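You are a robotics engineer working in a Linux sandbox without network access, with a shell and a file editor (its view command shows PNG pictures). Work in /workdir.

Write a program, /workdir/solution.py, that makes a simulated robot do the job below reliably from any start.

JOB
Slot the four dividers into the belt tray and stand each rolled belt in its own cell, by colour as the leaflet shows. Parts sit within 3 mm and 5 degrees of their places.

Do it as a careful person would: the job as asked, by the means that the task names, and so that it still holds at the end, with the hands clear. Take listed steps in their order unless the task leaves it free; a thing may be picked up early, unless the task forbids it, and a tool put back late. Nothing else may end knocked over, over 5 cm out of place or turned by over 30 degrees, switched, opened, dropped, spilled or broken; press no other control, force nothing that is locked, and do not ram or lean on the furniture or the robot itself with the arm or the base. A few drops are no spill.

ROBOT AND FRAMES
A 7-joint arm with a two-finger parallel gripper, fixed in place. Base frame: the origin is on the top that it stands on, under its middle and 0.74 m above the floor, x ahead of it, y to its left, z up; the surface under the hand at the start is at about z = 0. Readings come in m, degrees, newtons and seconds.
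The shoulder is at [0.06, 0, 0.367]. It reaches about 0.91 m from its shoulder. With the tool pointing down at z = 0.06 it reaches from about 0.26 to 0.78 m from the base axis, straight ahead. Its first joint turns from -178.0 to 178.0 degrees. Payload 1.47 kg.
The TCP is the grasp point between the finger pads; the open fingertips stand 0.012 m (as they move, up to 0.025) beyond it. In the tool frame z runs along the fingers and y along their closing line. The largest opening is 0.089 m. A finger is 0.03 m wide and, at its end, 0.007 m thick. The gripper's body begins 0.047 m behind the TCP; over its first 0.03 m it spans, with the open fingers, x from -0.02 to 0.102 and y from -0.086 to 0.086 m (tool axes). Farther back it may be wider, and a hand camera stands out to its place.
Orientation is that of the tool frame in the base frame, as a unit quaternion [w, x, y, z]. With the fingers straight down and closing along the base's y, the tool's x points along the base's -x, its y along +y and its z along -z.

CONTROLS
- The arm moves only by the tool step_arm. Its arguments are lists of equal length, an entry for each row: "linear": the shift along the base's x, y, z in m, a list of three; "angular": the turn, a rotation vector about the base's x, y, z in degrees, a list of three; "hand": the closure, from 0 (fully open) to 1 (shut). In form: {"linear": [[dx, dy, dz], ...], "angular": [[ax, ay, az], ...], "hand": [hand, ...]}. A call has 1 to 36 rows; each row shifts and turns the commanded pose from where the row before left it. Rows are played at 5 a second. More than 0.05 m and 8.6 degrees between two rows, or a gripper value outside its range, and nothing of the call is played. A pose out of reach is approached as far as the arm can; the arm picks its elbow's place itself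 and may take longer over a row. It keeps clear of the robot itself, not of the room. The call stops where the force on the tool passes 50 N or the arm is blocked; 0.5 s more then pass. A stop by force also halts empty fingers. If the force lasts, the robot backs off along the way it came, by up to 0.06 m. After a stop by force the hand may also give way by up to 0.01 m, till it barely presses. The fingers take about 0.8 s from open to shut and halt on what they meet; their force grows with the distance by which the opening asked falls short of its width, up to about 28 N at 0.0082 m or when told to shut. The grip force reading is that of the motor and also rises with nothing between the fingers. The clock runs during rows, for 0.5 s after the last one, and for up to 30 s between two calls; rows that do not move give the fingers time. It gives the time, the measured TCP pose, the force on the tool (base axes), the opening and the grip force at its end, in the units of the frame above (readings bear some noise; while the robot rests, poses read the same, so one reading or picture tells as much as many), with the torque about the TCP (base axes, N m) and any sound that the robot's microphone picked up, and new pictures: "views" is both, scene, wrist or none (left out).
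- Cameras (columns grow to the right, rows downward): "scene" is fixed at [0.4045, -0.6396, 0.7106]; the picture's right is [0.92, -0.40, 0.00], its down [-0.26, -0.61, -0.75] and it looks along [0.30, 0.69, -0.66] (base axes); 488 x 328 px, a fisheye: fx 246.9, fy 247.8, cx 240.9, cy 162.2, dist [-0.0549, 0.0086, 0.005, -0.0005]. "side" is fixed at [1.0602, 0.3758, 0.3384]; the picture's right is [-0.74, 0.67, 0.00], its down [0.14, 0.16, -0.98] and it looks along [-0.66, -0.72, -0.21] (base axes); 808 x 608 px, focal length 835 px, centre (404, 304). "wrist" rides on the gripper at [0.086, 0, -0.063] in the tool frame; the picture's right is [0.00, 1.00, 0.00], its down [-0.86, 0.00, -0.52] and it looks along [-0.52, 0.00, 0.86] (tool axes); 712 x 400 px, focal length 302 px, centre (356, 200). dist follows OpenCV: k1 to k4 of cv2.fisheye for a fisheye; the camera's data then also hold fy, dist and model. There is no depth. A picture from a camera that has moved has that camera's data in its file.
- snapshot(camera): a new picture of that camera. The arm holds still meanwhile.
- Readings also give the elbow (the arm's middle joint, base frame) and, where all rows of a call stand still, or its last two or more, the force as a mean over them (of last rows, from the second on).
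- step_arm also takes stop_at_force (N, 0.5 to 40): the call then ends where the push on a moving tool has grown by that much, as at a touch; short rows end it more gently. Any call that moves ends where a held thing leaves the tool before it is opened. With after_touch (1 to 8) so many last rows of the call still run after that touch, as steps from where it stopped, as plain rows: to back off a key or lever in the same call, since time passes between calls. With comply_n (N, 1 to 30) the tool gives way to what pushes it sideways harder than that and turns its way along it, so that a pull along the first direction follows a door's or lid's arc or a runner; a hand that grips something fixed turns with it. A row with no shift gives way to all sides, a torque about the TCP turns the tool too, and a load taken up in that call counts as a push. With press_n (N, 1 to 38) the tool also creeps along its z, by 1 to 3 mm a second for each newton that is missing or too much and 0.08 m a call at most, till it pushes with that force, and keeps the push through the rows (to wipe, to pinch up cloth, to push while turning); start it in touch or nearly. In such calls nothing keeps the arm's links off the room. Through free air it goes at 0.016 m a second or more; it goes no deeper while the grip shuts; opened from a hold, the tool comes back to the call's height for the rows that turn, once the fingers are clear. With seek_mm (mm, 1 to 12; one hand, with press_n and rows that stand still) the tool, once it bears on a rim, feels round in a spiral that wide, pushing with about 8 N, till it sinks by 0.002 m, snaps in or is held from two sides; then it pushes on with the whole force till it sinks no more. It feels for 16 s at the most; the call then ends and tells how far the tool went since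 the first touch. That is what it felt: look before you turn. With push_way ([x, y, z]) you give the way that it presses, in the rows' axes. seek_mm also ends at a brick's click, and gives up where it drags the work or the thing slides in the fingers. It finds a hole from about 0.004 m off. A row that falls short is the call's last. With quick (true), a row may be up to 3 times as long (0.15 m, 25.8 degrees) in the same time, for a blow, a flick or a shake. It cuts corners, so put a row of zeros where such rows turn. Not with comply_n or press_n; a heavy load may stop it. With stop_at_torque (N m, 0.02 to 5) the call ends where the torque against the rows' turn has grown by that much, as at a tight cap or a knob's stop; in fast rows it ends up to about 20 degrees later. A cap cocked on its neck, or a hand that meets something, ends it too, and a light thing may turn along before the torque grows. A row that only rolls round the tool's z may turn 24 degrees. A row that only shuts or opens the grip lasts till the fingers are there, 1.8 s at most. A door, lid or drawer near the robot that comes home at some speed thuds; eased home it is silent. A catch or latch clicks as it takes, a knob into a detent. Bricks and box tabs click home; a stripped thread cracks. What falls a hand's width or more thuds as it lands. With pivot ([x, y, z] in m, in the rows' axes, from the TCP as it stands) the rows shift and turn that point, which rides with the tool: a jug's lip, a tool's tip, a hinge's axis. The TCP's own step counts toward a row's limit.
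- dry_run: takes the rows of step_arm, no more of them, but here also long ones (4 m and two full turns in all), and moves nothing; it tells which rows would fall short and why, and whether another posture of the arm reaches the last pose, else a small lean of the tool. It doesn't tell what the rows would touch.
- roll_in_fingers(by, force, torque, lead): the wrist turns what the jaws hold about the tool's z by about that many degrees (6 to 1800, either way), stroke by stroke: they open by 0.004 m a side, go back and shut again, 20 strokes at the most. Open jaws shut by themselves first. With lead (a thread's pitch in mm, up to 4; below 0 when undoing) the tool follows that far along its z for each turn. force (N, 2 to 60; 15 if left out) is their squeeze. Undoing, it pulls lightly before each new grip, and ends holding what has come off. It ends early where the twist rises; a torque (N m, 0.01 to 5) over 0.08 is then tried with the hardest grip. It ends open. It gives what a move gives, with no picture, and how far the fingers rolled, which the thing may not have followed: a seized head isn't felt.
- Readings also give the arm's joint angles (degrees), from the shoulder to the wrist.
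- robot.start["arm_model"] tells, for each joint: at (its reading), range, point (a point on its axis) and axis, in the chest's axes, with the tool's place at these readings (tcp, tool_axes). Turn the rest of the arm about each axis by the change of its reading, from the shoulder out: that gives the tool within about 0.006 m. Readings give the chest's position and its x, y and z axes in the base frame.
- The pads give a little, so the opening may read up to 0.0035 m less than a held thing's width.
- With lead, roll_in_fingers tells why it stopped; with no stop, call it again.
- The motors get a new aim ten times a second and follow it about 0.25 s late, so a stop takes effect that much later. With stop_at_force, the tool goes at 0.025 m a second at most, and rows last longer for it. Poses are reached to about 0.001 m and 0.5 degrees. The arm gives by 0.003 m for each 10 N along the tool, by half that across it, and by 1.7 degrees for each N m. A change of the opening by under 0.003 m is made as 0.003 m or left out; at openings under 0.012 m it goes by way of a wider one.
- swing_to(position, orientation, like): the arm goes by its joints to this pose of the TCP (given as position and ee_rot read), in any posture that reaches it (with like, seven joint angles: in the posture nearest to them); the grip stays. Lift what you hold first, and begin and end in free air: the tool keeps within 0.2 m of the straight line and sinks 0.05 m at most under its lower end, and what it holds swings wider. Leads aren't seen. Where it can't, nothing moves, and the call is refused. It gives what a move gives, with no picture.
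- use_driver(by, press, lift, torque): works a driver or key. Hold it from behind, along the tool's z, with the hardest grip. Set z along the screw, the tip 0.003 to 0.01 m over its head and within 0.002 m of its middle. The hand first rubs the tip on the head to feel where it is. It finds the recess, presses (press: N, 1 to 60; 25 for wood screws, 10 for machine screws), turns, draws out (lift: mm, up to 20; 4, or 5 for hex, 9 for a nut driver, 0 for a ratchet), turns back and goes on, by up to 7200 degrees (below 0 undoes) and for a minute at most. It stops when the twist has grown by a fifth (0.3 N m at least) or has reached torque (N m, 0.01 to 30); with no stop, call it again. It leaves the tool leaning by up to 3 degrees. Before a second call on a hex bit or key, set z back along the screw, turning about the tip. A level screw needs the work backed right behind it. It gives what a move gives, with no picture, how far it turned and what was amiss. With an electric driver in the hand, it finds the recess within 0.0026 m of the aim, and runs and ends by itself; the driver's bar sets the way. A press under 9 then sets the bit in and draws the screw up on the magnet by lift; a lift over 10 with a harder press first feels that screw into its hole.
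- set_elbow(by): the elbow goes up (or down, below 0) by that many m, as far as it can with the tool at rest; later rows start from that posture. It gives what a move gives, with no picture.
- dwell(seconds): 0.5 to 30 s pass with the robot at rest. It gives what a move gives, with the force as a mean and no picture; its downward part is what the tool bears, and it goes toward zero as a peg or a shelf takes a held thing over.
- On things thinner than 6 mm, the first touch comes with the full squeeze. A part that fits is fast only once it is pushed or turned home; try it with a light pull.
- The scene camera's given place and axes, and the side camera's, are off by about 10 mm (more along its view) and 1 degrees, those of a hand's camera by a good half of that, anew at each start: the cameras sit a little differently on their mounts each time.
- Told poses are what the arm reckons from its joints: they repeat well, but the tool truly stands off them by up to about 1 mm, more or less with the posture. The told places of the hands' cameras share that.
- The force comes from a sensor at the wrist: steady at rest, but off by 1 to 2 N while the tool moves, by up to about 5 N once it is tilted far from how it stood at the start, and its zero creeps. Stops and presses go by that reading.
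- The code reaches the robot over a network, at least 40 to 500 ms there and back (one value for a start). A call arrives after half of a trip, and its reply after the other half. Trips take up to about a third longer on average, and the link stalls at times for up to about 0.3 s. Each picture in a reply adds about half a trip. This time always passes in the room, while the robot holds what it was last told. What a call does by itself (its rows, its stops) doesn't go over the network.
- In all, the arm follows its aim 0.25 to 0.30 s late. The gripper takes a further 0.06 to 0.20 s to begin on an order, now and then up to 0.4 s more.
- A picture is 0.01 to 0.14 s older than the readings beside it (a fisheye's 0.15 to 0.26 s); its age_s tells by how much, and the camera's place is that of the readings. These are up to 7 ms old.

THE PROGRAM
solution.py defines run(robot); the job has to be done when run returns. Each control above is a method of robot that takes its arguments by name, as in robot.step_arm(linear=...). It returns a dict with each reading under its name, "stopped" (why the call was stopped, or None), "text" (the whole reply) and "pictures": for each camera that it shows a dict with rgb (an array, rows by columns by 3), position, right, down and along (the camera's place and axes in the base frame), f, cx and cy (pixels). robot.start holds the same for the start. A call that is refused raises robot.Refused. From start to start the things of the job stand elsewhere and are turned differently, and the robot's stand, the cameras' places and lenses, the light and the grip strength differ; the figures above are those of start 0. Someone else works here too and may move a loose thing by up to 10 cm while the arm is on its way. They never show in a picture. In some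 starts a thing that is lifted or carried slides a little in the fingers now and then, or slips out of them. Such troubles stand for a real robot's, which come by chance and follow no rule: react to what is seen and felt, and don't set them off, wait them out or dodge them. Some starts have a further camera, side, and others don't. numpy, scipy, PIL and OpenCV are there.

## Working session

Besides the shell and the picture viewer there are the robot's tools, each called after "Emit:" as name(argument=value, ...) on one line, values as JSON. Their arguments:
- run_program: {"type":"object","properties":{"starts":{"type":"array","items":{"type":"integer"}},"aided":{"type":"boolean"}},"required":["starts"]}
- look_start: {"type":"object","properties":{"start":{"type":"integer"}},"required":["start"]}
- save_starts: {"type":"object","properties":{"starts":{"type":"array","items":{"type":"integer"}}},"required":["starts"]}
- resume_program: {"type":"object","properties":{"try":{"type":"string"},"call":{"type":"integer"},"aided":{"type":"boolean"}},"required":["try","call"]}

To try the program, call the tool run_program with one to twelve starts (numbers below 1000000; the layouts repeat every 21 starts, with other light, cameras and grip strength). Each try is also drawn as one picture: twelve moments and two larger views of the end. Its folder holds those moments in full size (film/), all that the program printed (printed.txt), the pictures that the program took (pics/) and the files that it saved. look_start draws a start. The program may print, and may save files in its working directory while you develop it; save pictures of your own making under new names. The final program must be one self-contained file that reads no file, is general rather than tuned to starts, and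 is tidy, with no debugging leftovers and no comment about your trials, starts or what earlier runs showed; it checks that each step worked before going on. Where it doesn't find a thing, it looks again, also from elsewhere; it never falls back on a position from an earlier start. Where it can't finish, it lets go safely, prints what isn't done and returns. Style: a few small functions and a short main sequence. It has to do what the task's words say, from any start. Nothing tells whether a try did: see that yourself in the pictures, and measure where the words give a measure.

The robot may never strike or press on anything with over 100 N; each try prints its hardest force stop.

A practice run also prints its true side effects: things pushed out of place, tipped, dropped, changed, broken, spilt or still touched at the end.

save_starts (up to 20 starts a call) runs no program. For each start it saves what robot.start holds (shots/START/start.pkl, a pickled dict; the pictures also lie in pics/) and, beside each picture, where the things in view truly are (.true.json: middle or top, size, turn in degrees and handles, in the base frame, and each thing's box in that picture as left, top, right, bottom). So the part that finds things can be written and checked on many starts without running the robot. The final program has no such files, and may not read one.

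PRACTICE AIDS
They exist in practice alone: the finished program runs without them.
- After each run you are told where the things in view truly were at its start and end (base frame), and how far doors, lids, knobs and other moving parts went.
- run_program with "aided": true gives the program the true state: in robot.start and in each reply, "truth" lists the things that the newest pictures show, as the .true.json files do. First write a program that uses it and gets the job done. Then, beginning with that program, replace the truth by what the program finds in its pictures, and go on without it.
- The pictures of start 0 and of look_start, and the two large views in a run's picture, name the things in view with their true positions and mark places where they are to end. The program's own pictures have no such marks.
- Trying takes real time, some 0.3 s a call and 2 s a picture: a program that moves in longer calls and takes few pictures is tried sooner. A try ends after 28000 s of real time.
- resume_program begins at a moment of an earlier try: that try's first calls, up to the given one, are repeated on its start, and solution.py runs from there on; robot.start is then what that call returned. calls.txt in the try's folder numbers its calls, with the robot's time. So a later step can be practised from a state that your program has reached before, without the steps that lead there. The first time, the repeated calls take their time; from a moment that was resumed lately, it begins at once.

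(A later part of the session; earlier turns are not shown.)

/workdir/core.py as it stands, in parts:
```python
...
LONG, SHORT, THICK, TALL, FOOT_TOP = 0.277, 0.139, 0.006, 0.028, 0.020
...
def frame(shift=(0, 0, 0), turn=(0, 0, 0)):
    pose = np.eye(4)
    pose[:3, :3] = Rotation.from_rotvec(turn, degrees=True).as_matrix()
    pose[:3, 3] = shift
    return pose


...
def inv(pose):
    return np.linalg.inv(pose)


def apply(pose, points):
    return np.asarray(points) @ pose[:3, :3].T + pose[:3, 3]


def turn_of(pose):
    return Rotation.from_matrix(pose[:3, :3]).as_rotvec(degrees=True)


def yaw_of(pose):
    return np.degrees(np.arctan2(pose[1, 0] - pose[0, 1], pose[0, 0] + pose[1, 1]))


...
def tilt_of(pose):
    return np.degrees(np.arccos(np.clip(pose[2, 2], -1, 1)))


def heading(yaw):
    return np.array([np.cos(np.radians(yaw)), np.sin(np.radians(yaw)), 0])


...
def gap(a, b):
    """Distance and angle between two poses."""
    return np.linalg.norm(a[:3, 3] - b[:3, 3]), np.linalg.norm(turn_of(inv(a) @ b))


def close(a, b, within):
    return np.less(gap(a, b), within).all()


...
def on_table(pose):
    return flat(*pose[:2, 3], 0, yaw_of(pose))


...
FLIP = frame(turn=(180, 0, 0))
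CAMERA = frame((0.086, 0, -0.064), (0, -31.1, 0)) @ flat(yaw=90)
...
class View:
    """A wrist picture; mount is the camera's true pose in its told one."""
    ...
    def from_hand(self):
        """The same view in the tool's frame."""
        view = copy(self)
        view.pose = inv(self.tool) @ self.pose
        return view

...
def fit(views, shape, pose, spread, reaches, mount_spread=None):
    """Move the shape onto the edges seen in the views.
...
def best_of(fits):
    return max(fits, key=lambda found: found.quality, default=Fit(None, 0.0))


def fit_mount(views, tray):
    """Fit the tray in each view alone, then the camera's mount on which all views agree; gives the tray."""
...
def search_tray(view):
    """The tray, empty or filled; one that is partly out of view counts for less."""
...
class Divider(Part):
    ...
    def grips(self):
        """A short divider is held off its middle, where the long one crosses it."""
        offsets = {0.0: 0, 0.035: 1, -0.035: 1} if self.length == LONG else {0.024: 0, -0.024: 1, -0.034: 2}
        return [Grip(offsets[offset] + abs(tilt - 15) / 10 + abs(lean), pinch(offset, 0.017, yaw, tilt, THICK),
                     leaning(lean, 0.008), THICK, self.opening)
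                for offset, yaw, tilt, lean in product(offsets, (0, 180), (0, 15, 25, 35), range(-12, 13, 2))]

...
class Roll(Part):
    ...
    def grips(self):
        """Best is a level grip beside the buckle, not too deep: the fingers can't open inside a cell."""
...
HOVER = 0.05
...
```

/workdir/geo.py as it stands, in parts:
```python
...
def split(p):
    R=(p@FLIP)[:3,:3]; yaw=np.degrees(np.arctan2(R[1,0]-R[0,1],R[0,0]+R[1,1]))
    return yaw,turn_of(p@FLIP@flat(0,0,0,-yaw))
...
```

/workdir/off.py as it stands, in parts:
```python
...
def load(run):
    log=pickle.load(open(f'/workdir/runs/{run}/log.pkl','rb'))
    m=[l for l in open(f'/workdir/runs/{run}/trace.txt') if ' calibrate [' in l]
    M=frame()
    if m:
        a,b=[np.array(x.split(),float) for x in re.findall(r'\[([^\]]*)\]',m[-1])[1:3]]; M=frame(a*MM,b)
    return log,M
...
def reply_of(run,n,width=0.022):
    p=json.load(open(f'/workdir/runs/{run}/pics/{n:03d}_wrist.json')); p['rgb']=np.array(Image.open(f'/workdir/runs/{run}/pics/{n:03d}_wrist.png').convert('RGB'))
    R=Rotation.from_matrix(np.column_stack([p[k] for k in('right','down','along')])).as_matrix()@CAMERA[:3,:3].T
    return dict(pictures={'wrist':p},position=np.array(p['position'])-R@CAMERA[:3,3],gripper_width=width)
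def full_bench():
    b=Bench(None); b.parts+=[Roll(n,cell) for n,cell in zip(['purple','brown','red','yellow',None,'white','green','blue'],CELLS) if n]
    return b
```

```bash
cd /workdir && sed -n 1,330p p2_vision.py
```

```text
# ---------------------------------------------------------------- pictures

class View:
    """A wrist picture; mount is the camera's true pose in its told one."""

    def __init__(self, reply, mount):
        picture = reply["pictures"]["wrist"]
        self.rgb = np.asarray(picture["rgb"], np.float32)
        self.focal, self.centre = picture["f"], np.array([picture["cx"], picture["cy"]]) - 0.5
        axes = Rotation.from_matrix(np.column_stack([picture[name] for name in ("right", "down", "along")]))
        self.tool = frame(reply["position"], axes.as_rotvec(degrees=True)) @ inv(frame(turn=turn_of(CAMERA)))
        self.told, self.width = self.tool @ CAMERA, reply["gripper_width"]
        self.remount(mount)

    def remount(self, mount):
        self.pose, self.free = self.told @ mount, np.ones(self.rgb.shape[:2], np.uint8)
        self.free = self.without(apply(self.tool, filled(*box)) for box in finger_boxes(self.width)).free

    def from_hand(self):
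        """The same view in the tool's frame."""
        view = copy(self)
        view.pose = inv(self.tool) @ self.pose
        return view

    def without(self, bodies):
        """The same view without what lies behind these convex bodies, each given by points."""
        view = copy(self)
        view.free = self.free.copy()
        for points in bodies:
            if apply(inv(self.pose), points)[:, 2].min() > 0.005:
                hull = cv2.convexHull(self.pixels(points).round().astype(np.int32))
                cv2.fillConvexPoly(view.free, hull, 0)
                cv2.polylines(view.free, [hull], True, 0, 7)
        return view

    def pixels(self, points):
        seen = apply(inv(self.pose), points)
        return self.focal * seen[..., :2] / np.maximum(seen[..., 2:], 1e-3) + self.centre

    def colours(self, pixels):
        """Colours at a 2-D array of pixels, and which of these are in view."""
        pixels = pixels.astype(np.float32)
        return (cv2.remap(self.rgb, pixels, None, cv2.INTER_LINEAR, borderMode=cv2.BORDER_REPLICATE),
                cv2.remap(self.free, pixels, None, cv2.INTER_NEAREST) > 0)

    def plan(self, plane, half, step):
        """The picture laid onto the plane's x and y: colours, which are in view, and their places."""
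        xs, ys = (np.arange(-round(h / step), round(h / step) + 1) * step for h in half)
        places = np.stack(np.broadcast_arrays(xs[None], ys[:, None], 0.0), -1).astype(np.float32)
        return *self.colours(self.pixels(apply(plane, places))), places


def told_pose(reply):
    w, *vector = reply["ee_rot"]
    return frame(reply["position"], Rotation.from_quat([*vector, w]).as_rotvec(degrees=True))


# ---------------------------------------------------------------- fitting known shapes to edges

# Points on a shape's edges, the edges' directions, the ways off the shape across them,
# and the colour direction in which the shape stands out there (zero if unknown).
Edges = namedtuple("Edges", "at along off tint")
Fit = namedtuple("Fit", "pose quality")
BROWN, WOOD, DARK, ANY = np.array([(1, -0.6, -0.6), (1, 0.3, -0.9), (-1, -1, -1), (0, 0, 0)], float)


def line(start, end, off, tint, step):
    start, end = np.asarray(start, float), np.asarray(end, float)
    count = max(2, round(np.linalg.norm(end - start) / step))
    at = start + (np.arange(count)[:, None] + 0.5) / count * (end - start)
    return Edges(at, *(np.tile(v, (count, 1)) for v in (end - start, off, tint)))


def uprights(edges):
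    """Lines down a part's side, each given by a point on it and the way off it."""
    return [line(at - Z * (at[2] + 0.003), at - Z * (at[2] + 0.026), off, ANY, 0.0023) for at, off in edges]


def joined(parts):
    return Edges(*(np.concatenate(field) for field in zip(*parts)))


def rectangle_sides(half):
    """Outward normal, direction, distance from the middle and half length of each side."""
    return [(sign * normal, along, half[i], half[1 - i])
            for i, (normal, along) in enumerate(((X, Y), (Y, X))) for sign in (-1, 1)]


def board_edges(eye):
    return joined(line(n * d - t * h + Z * BOARD_TOP, n * d + t * h + Z * BOARD_TOP, n, DARK, 0.01)
                  for n, t, d, h in rectangle_sides(BOARD_HALF - BOARD_TRIM))


def tray_edges(eye):
    parts = []
    for n, t, d, h in rectangle_sides(TRAY_HALF):
        if eye @ n < d:
            parts.append(line(n * d - t * h + Z * TRAY_TOP, n * d + t * h + Z * TRAY_TOP, n, BROWN, 0.006))
        inside = eye @ n < d - TRAY_WALL
        face = n * (d - TRAY_WALL)
        rim = face + Z * (TRAY_FLOOR + 0.5 * MM if inside else TRAY_TOP)
        for middle in np.arange(PITCH / 2 - h + 0.006, h, PITCH):
            ends = [t * (middle + side * (PITCH - GROOVE) / 2) for side in (-1, 1)]
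            parts.append(line(rim + ends[0] + t * 0.004, rim + ends[1] - t * 0.004, -n, BROWN, 0.006))
            for side, end in zip((-1, 1), ends):
                if abs(end @ t) < h - 0.02:
                    top = face + end + Z * TRAY_TOP
                    parts.append(line(top + n * 0.5 * MM, top + n * 3.5 * MM, side * t, ANY, MM))
                    if inside and side * (eye - top) @ t < 0:
                        parts.append(line(top - Z * 0.002, top - Z * 0.024, side * t, ANY, 0.004))
    return joined(parts)


def divider_edges(length):
    notches = (-PITCH, 0, PITCH) if length == LONG else ()
    stops = [-length / 2] + [n + side * NOTCH_MOUTH for n in notches for side in (-1, 1)] + [length / 2]

    def edges(eye):
        parts, across = [], []
        for side in (-1, 1):
            face = Y * side * THICK / 2
            parts += [line(face + X * a, face + X * b, side * Y, WOOD, 0.003)
                      for a, b in zip(stops[::2], stops[1::2])]
            if side * eye[1] > 0.03:
                parts.append(line(face + (-length / 2, 0, MM - TALL), face + (length / 2, 0, MM - TALL),
                                  -Z, WOOD, 0.008))
            across.append((side * length / 2, 0, side * X, WOOD))
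            if side * eye[0] > length / 2 + 0.01:
                across.append((side * length / 2, MM - TALL, -Z, WOOD))
                parts += uprights((X * side * length / 2 + off * THICK / 2, off) for off in (-Y, Y))
        for notch, side in product(notches, (-1, 1)):
            chamfer_hidden = side * (eye[0] - notch) > eye[2] / 2
            half, z = (NOTCH_MOUTH, 0) if chamfer_hidden else (GROOVE / 2, -0.0023)
            across.append((notch + side * half, z, -side * X, -DARK))
        return joined(parts + [line((x, -0.002, z), (x, 0.002, z), off, tint, 0.5 * MM) for x, z, off, tint in across])
    return edges


def divider_outline(length):
    """A divider's outline from any side; the long one is notched from above, a short one from below."""
    notches, rim = ((-PITCH, 0, PITCH), 0) if length == LONG else ((0,), -TALL)
    cuts = [(notch + side * GROOVE / 2, z) for notch in notches
            for side, z in ((-1, rim), (-1, -TALL / 2), (1, -TALL / 2), (1, rim))]
    corners = [x * X + z * Z for x, z in [(-length / 2, -TALL - rim), (-length / 2, rim), *cuts,
                                          (length / 2, rim), (length / 2, -TALL - rim)]]
    sides = [(a, b, unit(np.cross(b - a, Y)) * (1 if length == LONG else -1))
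             for a, b in zip(corners, corners[1:] + corners[:1])]

    def edges(eye):
        parts = []
        for (a, b, off), face in product(sides, (-Y, Y)):
            seen = [way for way in (off, face) if (eye - a - face * THICK / 2) @ way > 0]
            if seen:
                parts.append(line(a + face * THICK / 2, b + face * THICK / 2, off + face,
                                  WOOD if len(seen) == 1 else ANY, np.linalg.norm(b - a) ** 0.5 / 70))
        return joined(parts)
    return edges


def arc(angles, radii, z, outward, tint=ANY):
    ray = np.column_stack([np.cos(np.radians(angles)), np.sin(np.radians(angles)), 0 * angles])
    return Edges(ray * np.reshape(radii, (-1, 1)) + Z * z, np.cross(Z, ray), outward * ray,
                 np.tile(tint, (len(ray), 1)))


def spiral(angles):
    """Radius of the roll's outer turn, from the belt's end round to it again."""
    return 0.0219 + 0.0036 * (angles % 360) / 360


def roll_flanks(eye):
    """The two outlines of the roll's side, the near part of its foot, and the buckle's uprights."""
    facing = np.degrees(np.arctan2(eye[1], eye[0]))
    half = np.degrees(np.arccos(min(1, ROLL_WIDE / 2 / np.hypot(*eye[:2]))))
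    if half < 45:
        return []
    angles = facing + np.linspace(-half, half, 15)
    foot = arc(angles, np.where(abs(wrap(angles - BUCKLE_AT)) < 30, BUCKLE_RADIUS, spiral(angles)), MM - ROLL_TALL, 1)
    angles = BUCKLE_AT + np.array([-29.8, -24.7, 24.7, 29.8])
    buckle = arc(angles[abs(wrap(angles - facing)) < half - 15], BUCKLE_RADIUS, 0, 1)
    return [foot] + uprights(zip(foot.at[::14], foot.off[::14])) + uprights(zip(buckle.at, buckle.along))


def roll_top_edges(eye):
    outer, inner, buckle = np.arange(6, 360, 5.0), np.arange(-135, 205, 10.0), np.arange(-53, 3, 5.0)
    ends = [(0, 0.0226, 0.0245, 1, ANY), (214, 0.0059, 0.0078, -1, -DARK),
            (-56.3, 0.0258, 0.0274, -1, ANY), (4.8, 0.0258, 0.0274, 1, ANY)]
    return joined([arc(outer, spiral(outer), 0, 1), arc(inner, 0.0063 + 0.0037 * inner / 360, 0, -1, -DARK),
                   arc(buckle, BUCKLE_RADIUS, 0.3 * MM, 1)]
                  + [line(heading(angle) * start, heading(angle) * end, heading(angle + 90 * side), tint, 0.2 * MM)
                     for angle, start, end, side, tint in ends])


def roll_edges(eye):
    return joined([roll_top_edges(eye)] + roll_flanks(eye))


def roll_outline(eye):
    """A roll seen from any side; its bottom is the mirror image of its top."""
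    def mirrored(edges):
        return Edges(edges.at * mirror - ROLL_TALL * Z, edges.along * mirror, edges.off * mirror, edges.tint)

    mirror = (1, 1, -1)
    mirrored_eye = eye * mirror - ROLL_TALL * Z
    if max(eye[2], mirrored_eye[2]) < 0.04 and roll_flanks(eye):
        return joined(roll_flanks(eye) + [mirrored(roll_flanks(mirrored_eye)[0])])
    return roll_edges(eye) if eye[2] > 0 else mirrored(roll_edges(mirrored_eye))


def match_edges(view, shape, pose, reach):
    """For the shape's points in view: the points, the picture's edges near them, their normals and strengths."""
    edges = shape(apply(inv(pose), view.pose[:3, 3]))
    at = view.pixels(apply(pose, edges.at))
    along, off = (view.pixels(apply(pose, edges.at + 1e-4 * way)) - at for way in (edges.along, edges.off))
    along /= np.linalg.norm(along, axis=1, keepdims=True) + 1e-12
    normal = along[:, ::-1] * (1, -1)
    normal *= np.sign((normal * off).sum(1, keepdims=True))
    steps = np.arange(-reach - 1.5, reach + 1.6, 0.5)
    strips = [view.colours(at[:, None] + steps[:, None] * normal[:, None] + k * along[:, None]) for k in (-1, 0, 1)]
    profile, shown = np.mean([colours for colours, _ in strips], 0), strips[1][1].all(1)
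    drop = profile[:, :-4] + profile[:, 1:-3] - profile[:, 3:-1] - profile[:, 4:]
    strength = np.linalg.norm(drop, axis=2) / (profile.mean((1, 2))[:, None] + 40)
    strength *= np.where((drop * edges.tint[:, None]).sum(2) < 0, 0.15, 1)
    before, peak, after = strength[:, :-2], strength[:, 1:-1], strength[:, 2:]
    steps = steps[3:-3]
    merit = np.sqrt(peak) * (peak >= before) * (peak >= after) * np.exp(-0.7 * (steps / reach) ** 2)
    best = np.arange(len(at)), merit.argmax(1)
    shift = steps[best[1]] + 0.25 * np.clip((after - before)[best] / ((2 * peak - before - after)[best] + 1e-9), -1, 1)
    weight = (merit[best] > 0) * np.minimum(peak[best] / 0.3, 1)
    return edges.at[shown], (at + shift[:, None] * normal)[shown], normal[shown], weight[shown]


def fit(views, shape, pose, spread, reaches, mount_spread=None):
    """Move the shape onto the edges seen in the views.

    spread is how far the pose may be off along (mm) and about (degrees) its own axes, and reaches are the
    search widths in pixels. With mount_spread the views' common camera mount is fitted, too.
    """
    scale = np.concatenate([spread, mount_spread or [0] * 6]) * np.tile([MM] * 3 + [1] * 3, 2)
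    mount, free = inv(views[0].told) @ views[0].pose, np.flatnonzero(scale)

    def moved(amounts):
        change = np.zeros(12)
        change[free] = amounts * scale[free]
        if mount_spread:
            for view in views:
                view.pose = view.told @ mount @ frame(change[6:9], change[9:])
        return pose @ frame(change[:3], change[3:6])

    def misses(amounts):
        placed = moved(amounts)
        return np.concatenate([((view.pixels(apply(placed, at)) - found) * normal).sum(1)
                               for view, (at, found, normal, _) in zip(views, matches)])

    amounts, prior = np.zeros(len(free)), np.eye(len(free))
    for reach in reaches:
        matches = [match_edges(view, shape, moved(amounts), reach) for view in views]
        strength = np.concatenate([match[3] for match in matches])
        if len(strength) < 20:
            return Fit(pose, 0.0)
        miss = misses(amounts)
        slopes = np.column_stack([(misses(amounts + 0.01 * way) - miss) / 0.01 for way in prior])
        step = np.zeros(len(free))
        for softness in (0.6, 0.4, 0.3, 0.25):
            weight = 0.5 * strength / (1 + ((miss + slopes @ step) / (softness * reach)) ** 2) ** 2
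            step = -np.linalg.solve(slopes.T * weight @ slopes + prior, slopes.T * weight @ miss + amounts)
        amounts += step
    agreement = np.exp(-(misses(amounts) / (0.5 * reaches[-1])) ** 2)
    return Fit(moved(amounts), float(np.mean(strength * agreement)))


def best_of(fits):
    return max(fits, key=lambda found: found.quality, default=Fit(None, 0.0))


def fit_mount(views, tray):
    """Fit the tray in each view alone, then the camera's mount on which all views agree; gives the tray."""
    corners = filled((*-TRAY_HALF, TRAY_FLOOR), (*TRAY_HALF, TRAY_TOP))

    def poses(p):
        return frame(p[:3] * (0.004, 0.004, 0.008), p[3:6] * 0.5), tray @ flat(p[6] * 0.02, p[7] * 0.02, 0, p[8])

    def misses(p):
        mount, placed = poses(p)
        return np.r_[p, np.ravel([apply(view.told @ mount @ pose, corners) - apply(placed, corners)
                                  for view, pose in zip(views, seen)]) / 0.002]

    placed = tray
    for span, step in (((0.024, 0.024, 0.018), 0.0121), ((0.007, 0.007, 0.007), 0.0071)):
        starts = [placed @ frame(shift) for shift in filled(np.negative(span), span, step)]
        seen = [inv(view.pose) @ best_of(fit([view], tray_edges, start, (8, 8, 8, 1, 1, 2), (12, 8, 5, 3, 2))
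                                         for start in starts).pose for view in views]
        mount, placed = poses(least_squares(misses, np.zeros(9), loss="soft_l1").x)
        for view in views:
            view.remount(mount)
    return fit(views, tray_edges, placed, (3, 3, 0, 0, 0, 1), (9, 5, 3, 2, 2), (3, 3, 3, 0.6, 0.6, 0.6))


# ---------------------------------------------------------------- searching pictures

MAT, TABLE, PAPER = (70, 73, 76), (175, 168, 145), (200, 200, 195)
WALNUT, FELT, BEECH = (105, 68, 52), (180, 168, 135), (215, 185, 135)


def tones(rgb):
    """Lightness, redness and yellowness, on which exposure and colour cast act as mere offsets."""
    mix = np.array([(0.3, 0.4, 0.3), (2.5, -2.5, 0), (0, 1.5, -1.5)], np.float32)
    return np.log(np.asarray(rgb, np.float32) + 12) @ mix.T


def peaks(score, least, count):
    rows, columns = np.nonzero((score >= cv2.dilate(score, np.ones((9, 9)))) & (score > least))
    order = np.argsort(-score[rows, columns])[:count]
    return list(zip(rows[order], columns[order]))


def search(view, planes, half, step, bands, count=1, least=0.3):
    """The best places, on any of the planes, for nested rectangles given as (half size, colour or None)."""
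    size = np.round(np.array(bands[0][0]) / step).astype(int)
    xs, ys = np.meshgrid(*(abs(np.arange(-n, n + 1)) * step for n in size))
    pattern, used = np.zeros(xs.shape + (3,), np.float32), np.zeros(xs.shape, np.float32)
    for (half_x, half_y), colour in bands:
        inside = (xs <= half_x + step / 4) & (ys <= half_y + step / 4)
        pattern[inside], used[inside] = tones(colour or MAT), colour is not None
    pattern = (pattern - pattern[used > 0].mean(0)) * used[..., None]
    pattern /= np.sqrt((pattern ** 2).sum() * used.sum())
    found = []
    for plane in planes:
        rgb, shown, places = view.plan(plane, half, step)
        if shown.any():
```

```bash
cd /workdir && OMP_NUM_THREADS=1 python t86.py; cat p3_arm.py
```

```text
0.9069663197505052 [256.33 370.6    0.  ] -89.95711051115207 [-0.96  1.32 -0.85] [-0.1   0.6  -0.16]
part 1 grip [17.53  0.   11.03] 0.0
(101, 103) in hand [-0.16  0.04  0.  ] [-0.02  0.03 -0.11] q0.89 tray True [-0.7   1.68  0.02] 0.06
part 2 grip [-17.53  -0.    11.03] 0.0
(133, 135) in hand [0.07 0.02 0.01] [ 0.01  0.01 -0.01] q0.89 tray True [-0.72  1.52 -0.04] 0.04
part 3 grip [17.53  0.   11.03] 0.0
(166, 168) in hand [ 0.55 -0.06  5.69] [-0.    7.72 -0.  ] q0.97 tray True [-0.92  1.69  0.35] 0.05
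(177, 179) in hand [-0.63 -0.03  5.88] [-0.    7.71  0.01] q0.84 tray True [-0.98  1.49  0.45] 0.06
(188, 190) in hand [-0.64 -0.03  5.9 ] [-0.    7.7   0.01] q0.87 tray True [-1.1   1.67  0.52] 0.03
(200, 202) in hand [-1.01 -0.02  5.98] [0.   7.69 0.03] q0.82 tray True [-1.05  1.73  0.25] 0.02
part 3 grip [-17.53  -0.    11.03] 0.0
(247, 249) in hand [ 0.7  -0.02  5.91] [-0.   -8.55  0.02] q0.86 tray True [-1.14  1.93  0.46] 0.05
(256, 258) in hand [ 0.69 -0.02  5.93] [-0.   -8.54  0.02] q0.88 tray True [-1.06  1.85  0.32] 0.06
(267, 269) in hand [ 0.42 -0.02  5.91] [-0.   -8.53  0.01] q0.87 tray True [-1.06  1.72  0.47] 0.05
(276, 278) in hand [ 0.42 -0.02  5.93] [-0.   -8.52  0.01] q0.94 tray True [-1.17  1.69  0.42] 0.06
part 3 grip [17.53  0.   11.03] 0.0
(308, 310) in hand [ 0.04 -0.04  4.9 ] [-0.    7.88 -0.02] q0.97 tray True [-1.14  1.74  0.28] 0.03
(319, 321) in hand [-1.07 -0.04  5.08] [-0.    7.86 -0.01] q0.82 tray True [-1.15  1.65  0.32] 0.01
(330, 332) in hand [-1.09 -0.05  5.1 ] [-0.    7.85 -0.01] q0.83 tray True [-1.08  1.82  0.38] 0.05
(340, 342) in hand [-1.41 -0.06  5.17] [-0.    7.84 -0.01] q0.80 tray True [-1.21  1.72  0.55] 0.01


# ---------------------------------------------------------------- the arm

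class Trouble(Exception):
    """A step didn't work out."""


def bearing(pose):
    return np.degrees(np.arctan2(pose[1, 3] - SHOULDER[1], pose[0, 3] - SHOULDER[0]))


def twist(hand):
    """How far the camera's side is turned from pointing away from the shoulder."""
    return wrap(yaw_of(hand @ FLIP) - bearing(hand))


def posture(hand):
    """About how far the arm stretches for this pose with its elbow up, how its wrist bends, and its last joint."""
    axis = hand[:3, 2]
    line_of_tool = hand[:3, 3] - WRIST_BEHIND * axis - SHOULDER
    outward = forearm = unit(line_of_tool * (1, 1, 0))
    for _ in range(4):
        aside = unit(np.cross(np.cross(axis, forearm + 0.3 * outward), axis))
        wrist = line_of_tool - WRIST_ASIDE * aside
        stretch, outward = np.linalg.norm(wrist), unit(wrist * (1, 1, 0))
        at_wrist = np.arccos(np.clip((FOREARM ** 2 + stretch ** 2 - UPPER_ARM ** 2) / (2 * FOREARM * stretch), -1, 1))
        dip = at_wrist + np.radians(FOREARM_CRANK) - np.arcsin(wrist[2] / stretch)
        forearm = np.cos(dip) * outward - np.sin(dip) * Z
    return stretch, *np.degrees([np.arctan2(forearm @ aside, forearm @ axis),
                                 np.arctan2(-aside @ hand[:3, 1], aside @ hand[:3, 0])])


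def in_reach(hand, least_bend=-10):
    """A wrist that is nearly straight may flip over while the hand turns."""
    stretch, bend, last_joint = posture(hand)
    return 0.15 < stretch < 0.643 and bend > least_bend and max(abs(last_joint), abs(twist(hand))) < 160


def route(start, end, step=0.04):
    """Hand poses along a straight line, turning the way that keeps the last joint in its range."""
    yaw = yaw_of(start @ FLIP)
    turn = twist(end) - twist(start) + wrap(bearing(end) - bearing(start))
    lean, end_lean = turn_of(start @ FLIP @ flat(yaw=-yaw)), turn_of(end @ FLIP @ flat(yaw=-yaw - turn))
    shift = end[:3, 3] - start[:3, 3]
    count = int(max(np.linalg.norm(shift) / step, (abs(turn) + np.linalg.norm(end_lean - lean)) / 8)) + 1
    return [frame(start[:3, 3] + t * shift, lean + t * (end_lean - lean)) @ flat(yaw=yaw + t * turn) @ FLIP
            for t in np.arange(1, count + 1) / count]


class Arm:
    """The robot with its commanded pose (aim), its measured pose (tool) and its latest reply."""

    def __init__(self, robot):
        self.robot, self.closure, self.mount = robot, 0.0, frame()
        self.note(robot.start)

    def note(self, reply, aim=None):
        self.reply, self.tool, self.width = reply, told_pose(reply), reply["gripper_width"]
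        self.aim = self.tool if aim is None else aim

    def rows(self, poses):
        """The rows that lead through the poses, and where they end."""
        aim, linear, angular = self.aim, [], []
        for pose in poses:
            linear.append((pose[:3, 3] - aim[:3, 3]).round(4).tolist())
            angular.append(turn_of(pose @ inv(aim)).round(2).tolist())
            aim = frame(aim[:3, 3] + linear[-1], angular[-1]) @ frame(turn=turn_of(aim))
        return dict(linear=linear, angular=angular, hand=[self.closure] * len(poses)), aim

    def can_follow(self, poses):
        rows, _ = self.rows(poses[::-(len(poses) // 36 + 1)][::-1])
        return "fall short" not in self.robot.dry_run(**rows)["text"]

    def play(self, poses, **options):
        """Go through the poses; False if the arm stopped on the way."""
        for first in range(0, len(poses), 36):
            rows, aim = self.rows(poses[first:first + 36])
            reply = self.robot.step_arm(**rows, views="none", **options)
            if reply["stopped"] or "out of reach" in reply["text"]:
                self.note(reply)
                return False
            self.note(reply, aim)
        return True

    def move(self, goal, step=0.04, **options):
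        return self.play(route(self.aim, goal, step), **options)

    def swing(self, goal):
        """Go high over the table to the goal, with the elbow up."""
        *vector, w = Rotation.from_matrix(goal[:3, :3]).as_quat()
        try:
            self.note(self.robot.swing_to(position=goal[:3, 3].tolist(), orientation=[w, *vector],
                                          like=[bearing(goal), -10, 0, 125, 0, 40, -twist(goal)]))
        except self.robot.Refused:
            self.move(goal)

    def rise_to(self, height, step=0.04):
        if self.aim[2, 3] < height - 0.005:
            self.move(raised(self.aim, height - self.aim[2, 3]), step)

    def unwind(self, way):
        """Take up a fresh posture, high over the table and looking that way."""
        self.rise_to(0.3)
        self.swing(hand_pose(apply(flat(*SHOULDER[:2], 0.40, way), 0.45 * X), way, 25))

    def grip(self, width):
        last, self.closure = self.closure, round(max(0.0, 1 - width / WIDEST), 4)
        if self.closure != last:
            self.play([self.aim])

    def look(self):
        rows, aim = self.rows([self.aim])
        self.note(self.robot.step_arm(**rows, views="wrist"), aim)
        return View(self.reply, self.mount)

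    def raise_elbow(self):
        """Bring the elbow back over the line from the shoulder to the hand."""
        for _ in range(3):
            if abs(flat(yaw=bearing(self.tool))[:3, 1] @ (self.reply["elbow"] - SHOULDER)) > 0.06:
                self.note(self.robot.set_elbow(by=0.3), self.aim)

    def settle(self, goal):
        """Come down onto the goal, again if need be, until the measured pose is exact sideways."""
        aim = goal
        for _ in range(4):
            self.play(route(self.aim, raised(aim, 0.003), 0.02) + [raised(aim, 0.0015), aim])
            miss = (goal - self.tool)[:2, 3]
            if np.linalg.norm(miss) < 0.25 * MM:
                return
            aim = flat(*0.6 * miss) @ aim
```

View /workdir/v/a.png

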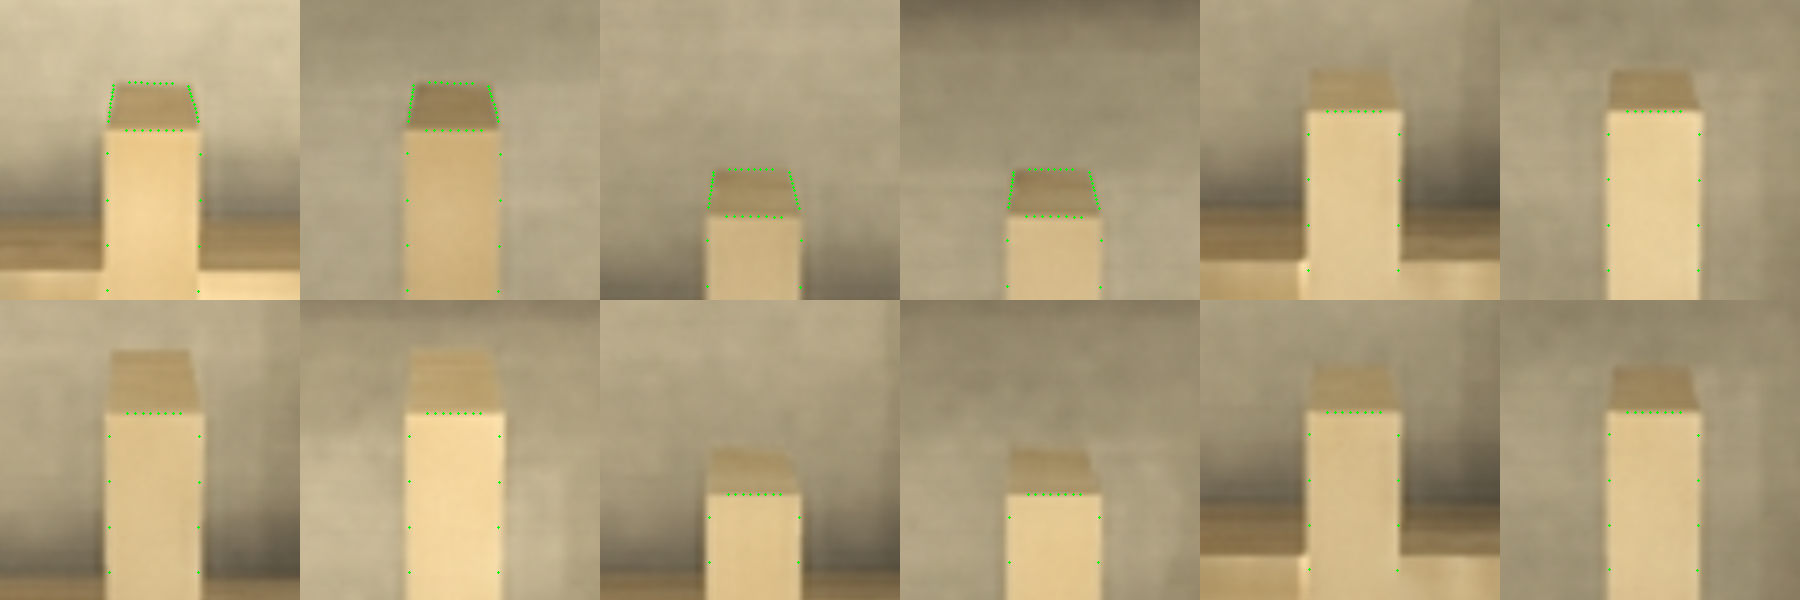

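```bash
cd /workdir && ls runs | awk -F_ '{print $1}' | sort | uniq -c | tr '\n' ' '; echo; ls runs/035_start689; sed -n 160,182p runs/035_start689/calls.txt | cut -c1-200; for r in 011 012 013 015 017 018 019 032; do ls runs/${r}_*/log.pkl 2>/dev/null | wc -l; done; for r in 023 024 026 027 028 033 034 035; do ls runs/${r}_*/pics/*wrist.png 2>/dev/null | wc -l; done; cat t15.py; cat runs/035_start689/pics/166_wrist.json
```

```text
      1 003       1 004       1 005       1 006       6 007       1 008       1 009       1 010       4 011      10 012       8 013      10 014      12 015       4 016       4 017      12 018       6 019       1 020       1 021       1 022      12 023      12 024       1 025      12 026      12 027      12 028       1 029       1 030       1 031       6 032      12 033      12 034       9 035 
calls.txt
film
film.png
pics
printed.txt
solution.py
160 263.9 s step_arm
161 265.9 s step_arm
162 267.2 s step_arm
163 268.4 s step_arm
164 269.7 s step_arm
165 272.2 s step_arm
166 273.8 s step_arm
167 275.1 s step_arm
168 276.5 s step_arm
169 277.3 s step_arm
170 278.5 s step_arm
171 279.3 s step_arm
172 281.4 s step_arm
173 282.7 s step_arm
174 283.9 s step_arm
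175 286.2 s step_arm
176 287.9 s step_arm
177 289.4 s step_arm
178 289.6 s dry_run
179 294.1 s step_arm
180 296.7 s step_arm
181 298.0 s step_arm
182 299.4 s step_arm
1
2
1
12
0
10
1
6
0
0
0
0
0
931
823
904
from off import *
rng=np.random.default_rng(0)
for run in ('010_start1','011_start2','011_start3','011_start5'):
    log,M=load(run); L=[l for l in open(f'runs/{run}/trace.txt')]
    for j,l in enumerate(L):
        if 'picked' not in l: continue
        i0=int(l.split()[0]); name=[x for x in L[:j] if 'PART' in x][-1].split('PART')[1].strip()
        if 'divider' not in name: continue
        ih=max(i for i in range(i0) if log[i][2].get('pictures')); i1=min(i for i in range(i0,len(log)) if log[i][2].get('pictures'))
        d=Divider('l',LONG if 'long' in name else SHORT,0,0); vh=View(log[ih][2],M); tool=told_pose(log[i0-1][2])
        t=min(thing(log[ih][2],name.split()[-2]),key=lambda t:np.linalg.norm(t['centre']-tool[:3,3])); tp=flat(*t['centre'][:2],t['centre'][2]+0.014,t['yaw']); tp=facing_like(tp,yaw_of(tool@FLIP))
        f=d.near(vh,tp); G=inv(f.pose)@tool; v=View(log[i1][2],M); g=d.in_hand(v,G); e=G@inv(v.tool)@g.pose
        bad=[]
        for k in range(6):
            s=frame((rng.normal()*.003,0,-abs(rng.normal())*.003),Y*rng.normal()*4); h=d.in_hand(v,G@s); x=inv(g.pose)@h.pose; bad.append('%.1f/%.1f/%.1f'%(apply(x,-Z*TALL)[0]*1000,x[2,3]*1000,turn_of(x)[1]))
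        print(run[4:],name[:5],'hover',(inv(tp)@f.pose)[:2,3]*1000,'q%.2f'%f.quality,'hand',e[:3,3]*1000,turn_of(e)[1:],'q%.2f'%g.quality,*bad)
{"position": [0.2962, 0.3019, 0.1905], "right": [0.0027, -1.0, 0.0014], "down": [-0.96, -0.0022, 0.2801], "along": [-0.2801, -0.0022, -0.96], "f": 302.2, "cx": 356.0, "cy": 200.0, "age_s": 0.027}
```

```bash
cd /workdir && cat slides.py; cat hooks.py | head -80; ls runs/*/log.pkl | tr '\n' ' '
```

```text
"""Prints what the truth did while held, and moves of things that were not held."""
from off import *
for run in sys.argv[1:]:
    log,M=load(run); prev={}; held=None; print('==',run)
    for i,(n,k,r) in enumerate(log):
        if 'truth' not in r or 'position' not in r: continue
        tool=told_pose(r); w=r['gripper_width']; closed=r.get('grasp_force',0)>5 and w>0.003
        things=[t for t in r['truth'] if 'roll' in t['name'] or 'divider' in t['name']]
        if closed and things:
            if held is not None: things=[t for t in things if t['name']==name] or things
            t=min(things,key=lambda t:np.linalg.norm(t['centre']-tool[:3,3]))
            s=np.r_[apply(inv(tool),t['centre'])*1000,wrap(t['yaw']-yaw_of(tool@FLIP)),t['tilt']]
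            if held is None: held=s; name=t['name']
            elif abs(s-held)[:3].max()>1.9 or abs(wrap(s-held)[3])>1.9:
                print(' %d %.0fs'%(i,r['time_s']),name[:6],'d',(s-held).round(1),'tilt',t['tilt'],'z %.3f'%tool[2,3],'w',w); held=s
        else:
            if held is not None and k.get('hand',[0])[-1]==1: print(' %d %.0fs'%(i,r['time_s']),name,'LOST',r.get('stopped'),r['text'][-120:].replace('\n',' '))
            held=None
        for t in r['truth']:
            nm=t['name']
            if nm=='short divider': continue
            c=np.array(t['centre'])
            if nm in prev and np.linalg.norm(c-prev[nm])>0.005 and not (np.linalg.norm(c-tool[:3,3])<0.05) and np.linalg.norm(prev[nm]-ptool)>0.05: print(' %d %.0fs'%(i,r['time_s']),'MOVED',nm,(c-prev[nm])*1000,'hand %.0f mm away'%(1000*np.linalg.norm(prev[nm]-tool[:3,3])),t['tilt'])
            prev[nm]=c
        ptool=tool[:3,3]
B=C.Bench
hook(B,'find_tray',lambda v,b:say('find_tray',P(b.tray)))
hook(B,'calibrate',lambda v,b:say('calibrate',P(b.tray),b.arm.mount[:3,3]*1000,C.turn_of(b.arm.mount)))
hook(B,'read_leaflet',lambda v,b,*a:say('leaflet',rel(b.board),[p.name[:3] for p in b.parts[4:]]))
hook(B,'take_stock',lambda v,b,*a:say('stock',*[p.name[:3]+('-' if p.pose is None else str((C.apply(C.inv(b.tray),p.pose[:3,3])[:2]*1000).astype(int))) for p in b.parts]))
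hook(B,'measure',lambda v,b,p,*a:say('  measure',p.name,rel(v),'q%.2f'%S['q']))
hook(B,'track_tray',lambda v,b,*a:say('  tray',v,P(b.tray),'q%.2f'%S['q']))
hook(B,'travel',lambda v,b,*a:v and say('  travel took option',v))
hook(C,'fit',lambda v,*a:S.update(q=v.quality))
hook(C,'best_of',lambda v,*a:S.update(q=v.quality))
hook(C,'put_home',None,lambda b,p:say('== PART',p.name,'astray'*p.astray))
def _state(b,tag):
    import copy
    a=b.arm; b.arm=None; parts=b.parts; b.parts=[]
    d=dict(b.__dict__,parts=[(p.name,p.pose,p.astray) for p in parts],held=None,mount=a.mount); b.arm=a; b.parts=parts
    S.setdefault('states',{})[len(r.log)-1]=d; pickle.dump(S['states'],open('states.pkl','wb'))
def _g(v,b,p):
    _state(b,'plans')
    say('  plans',len(v),*['(%.1f w%.0f %s l%.0f -> %s)'%(g.cost,g.width*1000,H(g.hand),C.tilt_of(g.lean),rel(pl)) for g,pl in v[:2 if p.astray else 1]])
hook(C,'plans',_g)
hook(C.Arm,'unwind',lambda v,a,w:say('  unwind',a.reply['joint angles']))
hook(C,'pick_up',lambda v,b,p:say('  picked w',b.arm.width,b.arm.reply['ft_force'],b.arm.reply['joint angles']))
def _h(v,p,view,grasp):
    d=grasp@v.pose; say('  in_hand d',d[:3,3]*1000,C.turn_of(d),'q%.2f'%v.quality)
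hook(C.Part,'in_hand',_h)
hook(C.Arm,'settle',lambda v,a,g:say('  settle',(a.tool-g)[:3,3]*1000))
def _p(v,a,poses,**k):
    if not v or 'stop_at_force' in k: say('    play',v,k.get('stop_at_force',''),'dz %.1f'%((a.tool-poses[-1])[2,3]*1000),a.reply['ft_force'],a.reply['ft_torque'],(a.reply['stopped'] or '')[:50] or ('' if v else 'SHORT'))
hook(C.Arm,'play',_p)
hook(C,'push_clear',None,lambda b,p:say('  PUSH')); hook(C,'sight_in'); hook(C,'slot_in'); hook(C,'stand_in'); hook(B,'locate'); hook(B,'look_from')
def _i(v,b,parts):
    for p in parts:
        if p.pose is None: say('  inspect',p.name,'NONE'); continue
        d=C.inv(p.seat_like(p.pose,b.tray))@p.pose
        say('  inspect',p.name,d[:3,3]*1000,C.turn_of(d),'ok' if b.is_home(p) else 'OFF')
hook(C,'inspect',_i)
hook(C,'put_home')
def _n(v,p,view,guess):
    if sys._getframe(2).f_code.co_name=='pick_up': d=C.inv(guess)@v.pose; say('  hover d',d[:3,3]*1000,C.turn_of(d),'q%.2f'%v.quality)
hook(C.Part,'near',_n)
hook(C,'put_down',None,lambda b,pl:say('  PUT DOWN',len(pl),*[rel(q) for q in pl[:1]]))
hook(B,'check_grip')
def _truth(b,p,at):
    key='long' if 'long' in p.name else 'short' if 'short' in p.name else p.colour
    ts=[t for x in r.log[-12:] for t in x[2].get('truth',[]) if key in t['name']]
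    if not ts: return ''
    t=min(ts[::-1],key=lambda t:np.linalg.norm(t['centre']-at))
    return 'TRUE d%s tilt %s yaw %.0f'%(((at-t['centre'])*1000).round(1),t['tilt'],C.wrap(t['yaw']-C.yaw_of(b.tray)))
hook(B,'sight',lambda v,b,p,view:say('  sight',rel(v[1]) if v else None),lambda b,p,v:_state(b,'sight'))
hook(B,'pin_down',lambda v,b,p,views,m:say('  PIN',v,len(views),rel(p.pose),'astray'*p.astray,'q%.2f'%S['q'],_truth(b,p,p.middle(p.pose)[:3,3]) if v else ''))
runs/004_start1/log.pkl runs/005_start1/log.pkl runs/006_start1/log.pkl runs/007_start2/log.pkl runs/007_start3/log.pkl runs/007_start4/log.pkl runs/007_start7/log.pkl runs/007_start8/log.pkl runs/007_start9/log.pkl runs/009_start1/log.pkl runs/011_start4/log.pkl runs/012_start11/log.pkl runs/012_start7/log.pkl runs/013_start9/log.pkl runs/014_start101/log.pkl runs/014_start102/log.pkl runs/014_start103/log.pkl runs/014_start104/log.pkl runs/015_start120/log.pkl runs/015_start121/log.pkl runs/015_start122/log.pkl runs/015_start123/log.pkl runs/015_start124/log.pkl runs/015_start125/log.pkl runs/015_start126/log.pkl runs/015_start129/log.pkl runs/015_start131/log.pkl runs/015_start135/log.pkl runs/015_start137/log.pkl runs/015_start147/log.pkl runs/018_start300/log.pkl runs/018_start301/log.pkl runs/018_start302/log.pkl runs/018_start303/log.pkl runs/018_start304/log.pkl runs/018_start305/log.pkl runs/018_start306/log.pkl runs/018_start307/log.pkl runs/018_start308/log.pkl runs/018_start311/log.pkl runs/019_start399/log.pkl runs/021_start399/log.pkl runs/022_start399/log.pkl runs/025_start525/log.pkl runs/029_start656/log.pkl runs/030_start656/log.pkl runs/031_start662/log.pkl runs/032_start700/log.pkl runs/032_start701/log.pkl runs/032_start702/log.pkl runs/032_start703/log.pkl runs/032_start704/log.pkl runs/032_start705/log.pkl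 
```

```bash
cd /workdir && cat > t87.py <<'EOF'
from off import *
# gather in-hand pairs of dividers from unaided runs
out=[]
for run in sorted(os.listdir('runs')):
    if run[:3] not in sys.argv[1].split(','): continue
    ns=sorted(int(f[:3]) if f[3]=='_' else int(f[:4]) for f in os.listdir(f'runs/{run}/pics') if f.endswith('wrist.png'))
    ns=[n for n in ns if n>0]
    M=None
    for i in range(1,9):
        try: vs=[View(reply_of(run,n,0.0888),frame()) for n in ns[i:i+5]]
        except Exception as e: print(e); break
        if not 0.36<np.linalg.norm(vs[1].pose[2,3]-0.04)/abs(vs[1].pose[2,2])<0.44 or not np.linalg.norm(vs[2].pose[2,3]-0.04)/abs(vs[2].pose[2,2])<0.31: continue
        g=search_tray(vs[0])
        if g.quality<0.55: continue
        f=fit_mount(vs[1:],on_table(g.pose))
        if f.quality>0.75: M=inv(vs[1].told)@vs[1].pose; T=f.pose; break
    if M is None: print(run,'no mount'); continue
    tools={}
    for n in ns:
        p=json.load(open(f'runs/{run}/pics/{n:03d}_wrist.json')); R=Rotation.from_matrix(np.column_stack([p[k] for k in('right','down','along')])).as_matrix()@CAMERA[:3,:3].T
        t=np.eye(4); t[:3,:3]=R; t[:3,3]=np.array(p['position'])-R@CAMERA[:3,3]; tools[n]=t
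    pairs=[(a,b) for a,b in zip(ns,ns[1:]) if b-a==2 and abs(gap(tools[a],tools[b])[0]-0.025)<0.003 and gap(tools[a],tools[b])[1]<1.5]
    print(run,len(pairs),flush=True)
    out.append((run,M,T,pairs))
pickle.dump(out,open(f'v/pairs_{sys.argv[2]}.pkl','wb'))
EOF
export OMP_NUM_THREADS=1; (python t87.py 033,035 a > o0.txt 2>&1 &) ; timeout 560 python t87.py 034 b > o1.txt 2>&1; sleep 60; cat o0.txt o1.txt | tr '\n' ';'
```

```text
033_start665 3;033_start666 3;033_start667 2;033_start668 3;033_start669 4;033_start670 5;033_start671 4;033_start672 2;033_start673 4;033_start674 5;033_start675 3;033_start676 3;035_start689 17;035_start690 3;035_start691 5;035_start692 2;035_start693 4;034_start677 3;034_start678 3;034_start679 3;034_start680 2;034_start681 4;034_start682 3;034_start683 3;034_start684 2;034_start685 1;034_start686 2;034_start687 3;034_start688 4;
```

```bash
cd /workdir && cat > t88.py <<'EOF'
from off import *
# in-hand cases: (run,pair,length,nominal grasp,views)
cases=[]
for tag in 'ab':
  for run,M,T,_ in pickle.load(open(f'v/pairs_{tag}.pkl','rb')):
    ns=sorted(int(f.split('_')[0]) for f in os.listdir(f'runs/{run}/pics') if f.endswith('wrist.png')); ns=[n for n in ns if n>0]
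    tools={}
    for n in ns:
        p=json.load(open(f'runs/{run}/pics/{n:03d}_wrist.json')); R=Rotation.from_matrix(np.column_stack([p[k] for k in('right','down','along')])).as_matrix()@CAMERA[:3,:3].T
        t=np.eye(4); t[:3,:3]=R; t[:3,3]=np.array(p['position'])-R@CAMERA[:3,3]; tools[n]=t
    pairs=[(a,b) for a,b in zip(ns,ns[1:]) if b-a in(2,3,4) and abs(gap(tools[a],tools[b])[0]-0.025)<0.004 and gap(tools[a],tools[b])[1]<2]
    b=full_bench(); last=None
    for pr in pairs:
        tool=tools[pr[1]]; best=None
        if last and pr[0]-last[0]<16: p,g=last[1:]; retry=1
        else:
            retry=0
            for p in b.parts[:4]:
                for s in p.seats:
                    for g in p.grips():
                        if tilt_of(g.lean)>0.1: continue
                        hand=T@s@g.hand; hover=frame(HOVER*Z-0.02*heading(yaw_of(hand@FLIP)))@hand; d=gap(hover,tool); c=d[0]*1000+d[1]+g.cost/10
                        if best is None or c<best[0]: best=(c,p,g)
            c,p,g=best
            if c>12: print(run,pr,'no match',round(c)); continue
        last=(pr[1],p,g)
        cases.append((run,pr,p.length,g.hand,M,retry,p.name))
pickle.dump(cases,open('v/inhand.pkl','wb')); print(len(cases))
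EOF
cat > t89.py <<'EOF'
from off import *
def both(self,views,grasp):
    views, pads = [view.from_hand() for view in views], frame(apply(grasp, 0.015 * Z))
    edges = self.edges(apply(grasp, views[0].pose[:3, 3]))
    steady = fit(views, lambda eye: edges, inv(grasp), self.give, (6, 4, 3, 3))
    starts = [inv(grasp) @ pads @ frame(-sag * Z, swing * grasp[:3, 1]) @ inv(pads)
              for sag, swing in product((0, 0.004, 0.008), range(-8, 9, 4))]
    fits = [fit(views, lambda eye: edges, start, self.slide, (8, 5, 3, 3)) for start in starts]
    slid = best_of(found for found in fits if close(found.pose, inv(grasp), (0.02, 11)))
    return steady,slid,len(edges.at)
for run,pr,L,G,M,retry,name in pickle.load(open('v/inhand.pkl','rb')):
    if L==LONG: continue
    p=Divider('x',L,0,0); vs=[View(reply_of(run,n,0.005),M) for n in pr]
    a,s,n=both(p,vs,G); da,ds=G@a.pose,G@s.pose; sg=np.sign(apply(G,CAMERA[:3,3])[0])
    if retry or s.quality-a.quality>0.09 or a.quality<0.75: print(run[-3:],pr[0],'R'*retry,name[0],'x%.0f t%.0f n%d'%(apply(G,0.015*Z)[0]*1000*sg,tilt_of(G@FLIP),n),'st %.2f dx %.1f'%(a.quality,da[0,3]*1000*sg),'sl %.2f'%s.quality,'%.1f %.1f p%.1f'%(ds[0,3]*1000*sg,ds[2,3]*1000,turn_of(ds)[1]*sg),'SLID'*(s.quality>a.quality+0.16))
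EOF
export OMP_NUM_THREADS=1; python t88.py | tail -8; timeout 550 python t89.py
```

```text
Traceback (most recent call last):
  File "/workdir/t88.py", line 5, in <module>
    for run,M,T,_ in pickle.load(open(f'v/pairs_{tag}.pkl','rb')):
                                 ~~~~^^^^^^^^^^^^^^^^^^^^^^^^^^^
FileNotFoundError: [Errno 2] No such file or directory: 'v/pairs_a.pkl'
Traceback (most recent call last):
  File "/workdir/t89.py", line 11, in <module>
    for run,pr,L,G,M,retry,name in pickle.load(open('v/inhand.pkl','rb')):
                                               ~~~~^^^^^^^^^^^^^^^^^^^^^
FileNotFoundError: [Errno 2] No such file or directory: 'v/inhand.pkl'
```

```bash
cd /workdir && export OMP_NUM_THREADS=1; while pgrep -f t87.py >/dev/null; do sleep 5; done; tail -5 o0.txt; ls v/pairs*; python t88.py | tail -8; timeout 400 python t89.py
```

```text
035_start693 4
035_start694 3
035_start695 5
035_start696 2
035_start697 2
v/pairs_a.pkl
v/pairs_b.pkl
033_start670 (322, 324) no match 15
167
667 140 R m x21 t15 n136 st 0.87 dx 0.4 sl 0.90 0.4 0.9 p0.7 
668 144 R m x21 t15 n136 st 0.85 dx -0.0 sl 0.88 0.3 2.3 p0.6 
670 106 R r x21 t15 n136 st 0.82 dx 0.1 sl 0.85 0.3 2.6 p1.5 
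670 291  r x24 t0 n136 st 0.41 dx 0.6 sl 0.63 0.6 -6.9 p2.7 SLID
670 293 R r x24 t0 n136 st 0.41 dx 0.6 sl 0.62 1.2 1.0 p9.7 SLID
670 295 R r x24 t0 n136 st 0.40 dx 0.6 sl 0.65 0.8 -5.6 p3.7 SLID
673 169  l x21 t15 n136 st 0.78 dx -0.2 sl 0.93 0.2 7.3 p9.0 
673 176 R l x21 t15 n136 st 0.75 dx -0.1 sl 0.83 -1.6 -4.0 p9.1 
674 131  m x21 t15 n136 st 0.79 dx -0.4 sl 0.95 0.2 -0.7 p-3.1 SLID
674 140 R m x21 t15 n136 st 0.70 dx -0.4 sl 0.90 -0.1 -2.6 p-3.1 SLID
674 183 R l x-27 t15 n108 st 0.99 dx -0.1 sl 0.99 0.0 0.1 p0.0 
676 112 R r x21 t15 n136 st 0.85 dx 0.3 sl 0.91 0.4 5.4 p7.9 
689 166  l x21 t15 n136 st 0.76 dx 0.4 sl 0.97 0.6 5.7 p7.7 SLID
689 177 R l x21 t15 n136 st 0.59 dx -0.7 sl 0.80 -0.6 6.1 p8.5 SLID
689 188 R l x21 t15 n136 st 0.62 dx -0.7 sl 0.82 -0.6 6.4 p8.5 SLID
689 200 R l x21 t15 n136 st 0.59 dx 0.4 sl 0.79 -1.0 6.2 p8.7 SLID
689 247  l x21 t15 n136 st 0.68 dx -0.9 sl 0.86 -0.7 5.9 p8.5 SLID
689 256 R l x21 t15 n136 st 0.74 dx -0.9 sl 0.77 -0.6 2.3 p0.8 
689 267 R l x21 t15 n136 st 0.63 dx -0.6 sl 0.76 -0.4 5.5 p8.4 
689 276 R l x21 t15 n136 st 0.66 dx -0.6 sl 0.83 -0.4 5.5 p8.4 SLID
689 308  l x21 t15 n136 st 0.74 dx 0.0 sl 0.97 0.0 4.9 p7.9 SLID
689 319 R l x21 t15 n136 st 0.60 dx -1.0 sl 0.77 -0.9 6.3 p8.7 SLID
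689 330 R l x21 t15 n136 st 0.61 dx -1.0 sl 0.78 -0.9 6.4 p8.7 SLID
689 340 R l x21 t15 n136 st 0.60 dx 0.0 sl 0.73 -0.6 1.6 p-2.5 
689 375  l x24 t0 n136 st 0.33 dx -0.9 sl 0.45 1.2 3.6 p8.6 
689 377 R l x24 t0 n136 st 0.37 dx -1.3 sl 0.47 1.1 4.1 p9.5 
689 380 R l x24 t0 n136 st 0.37 dx -1.3 sl 0.47 1.2 4.2 p9.5 
689 411  l x21 t15 n136 st 0.29 dx 1.0 sl 0.65 0.9 3.6 p7.4 SLID
690 134  m x21 t15 n136 st 0.83 dx -0.3 sl 0.93 -0.1 6.4 p9.1 
691 207 R l x21 t15 n136 st 0.86 dx -0.2 sl 0.91 -0.1 1.7 p1.4 
692 100  r x21 t15 n136 st 0.81 dx 0.5 sl 0.91 0.6 5.4 p7.2 
693 100  r x21 t15 n136 st 0.75 dx -0.5 sl 0.94 -1.0 0.2 p-1.9 SLID
694 166 R l x21 t15 n136 st 0.80 dx -1.0 sl 0.87 -0.3 4.4 p1.3 
695 128  m x21 t15 n136 st 0.80 dx 0.2 sl 0.93 0.5 7.0 p8.9 
695 171 R l x-27 t15 n108 st 0.90 dx -0.0 sl 0.97 -0.0 2.2 p-0.6 
683 163  l x-27 t15 n108 st 0.51 dx -0.2 sl 0.56 -1.2 2.5 p-0.9 
686 156  l x21 t15 n136 st 0.73 dx -0.3 sl 0.79 0.2 3.7 p1.3 
688 172 R l x-28 t25 n108 st 0.57 dx -0.0 sl 0.92 -0.8 6.0 p-9.2 SLID
688 183 R l x-28 t25 n108 st 0.58 dx -0.0 sl 0.94 -0.8 6.1 p-9.0 SLID
```

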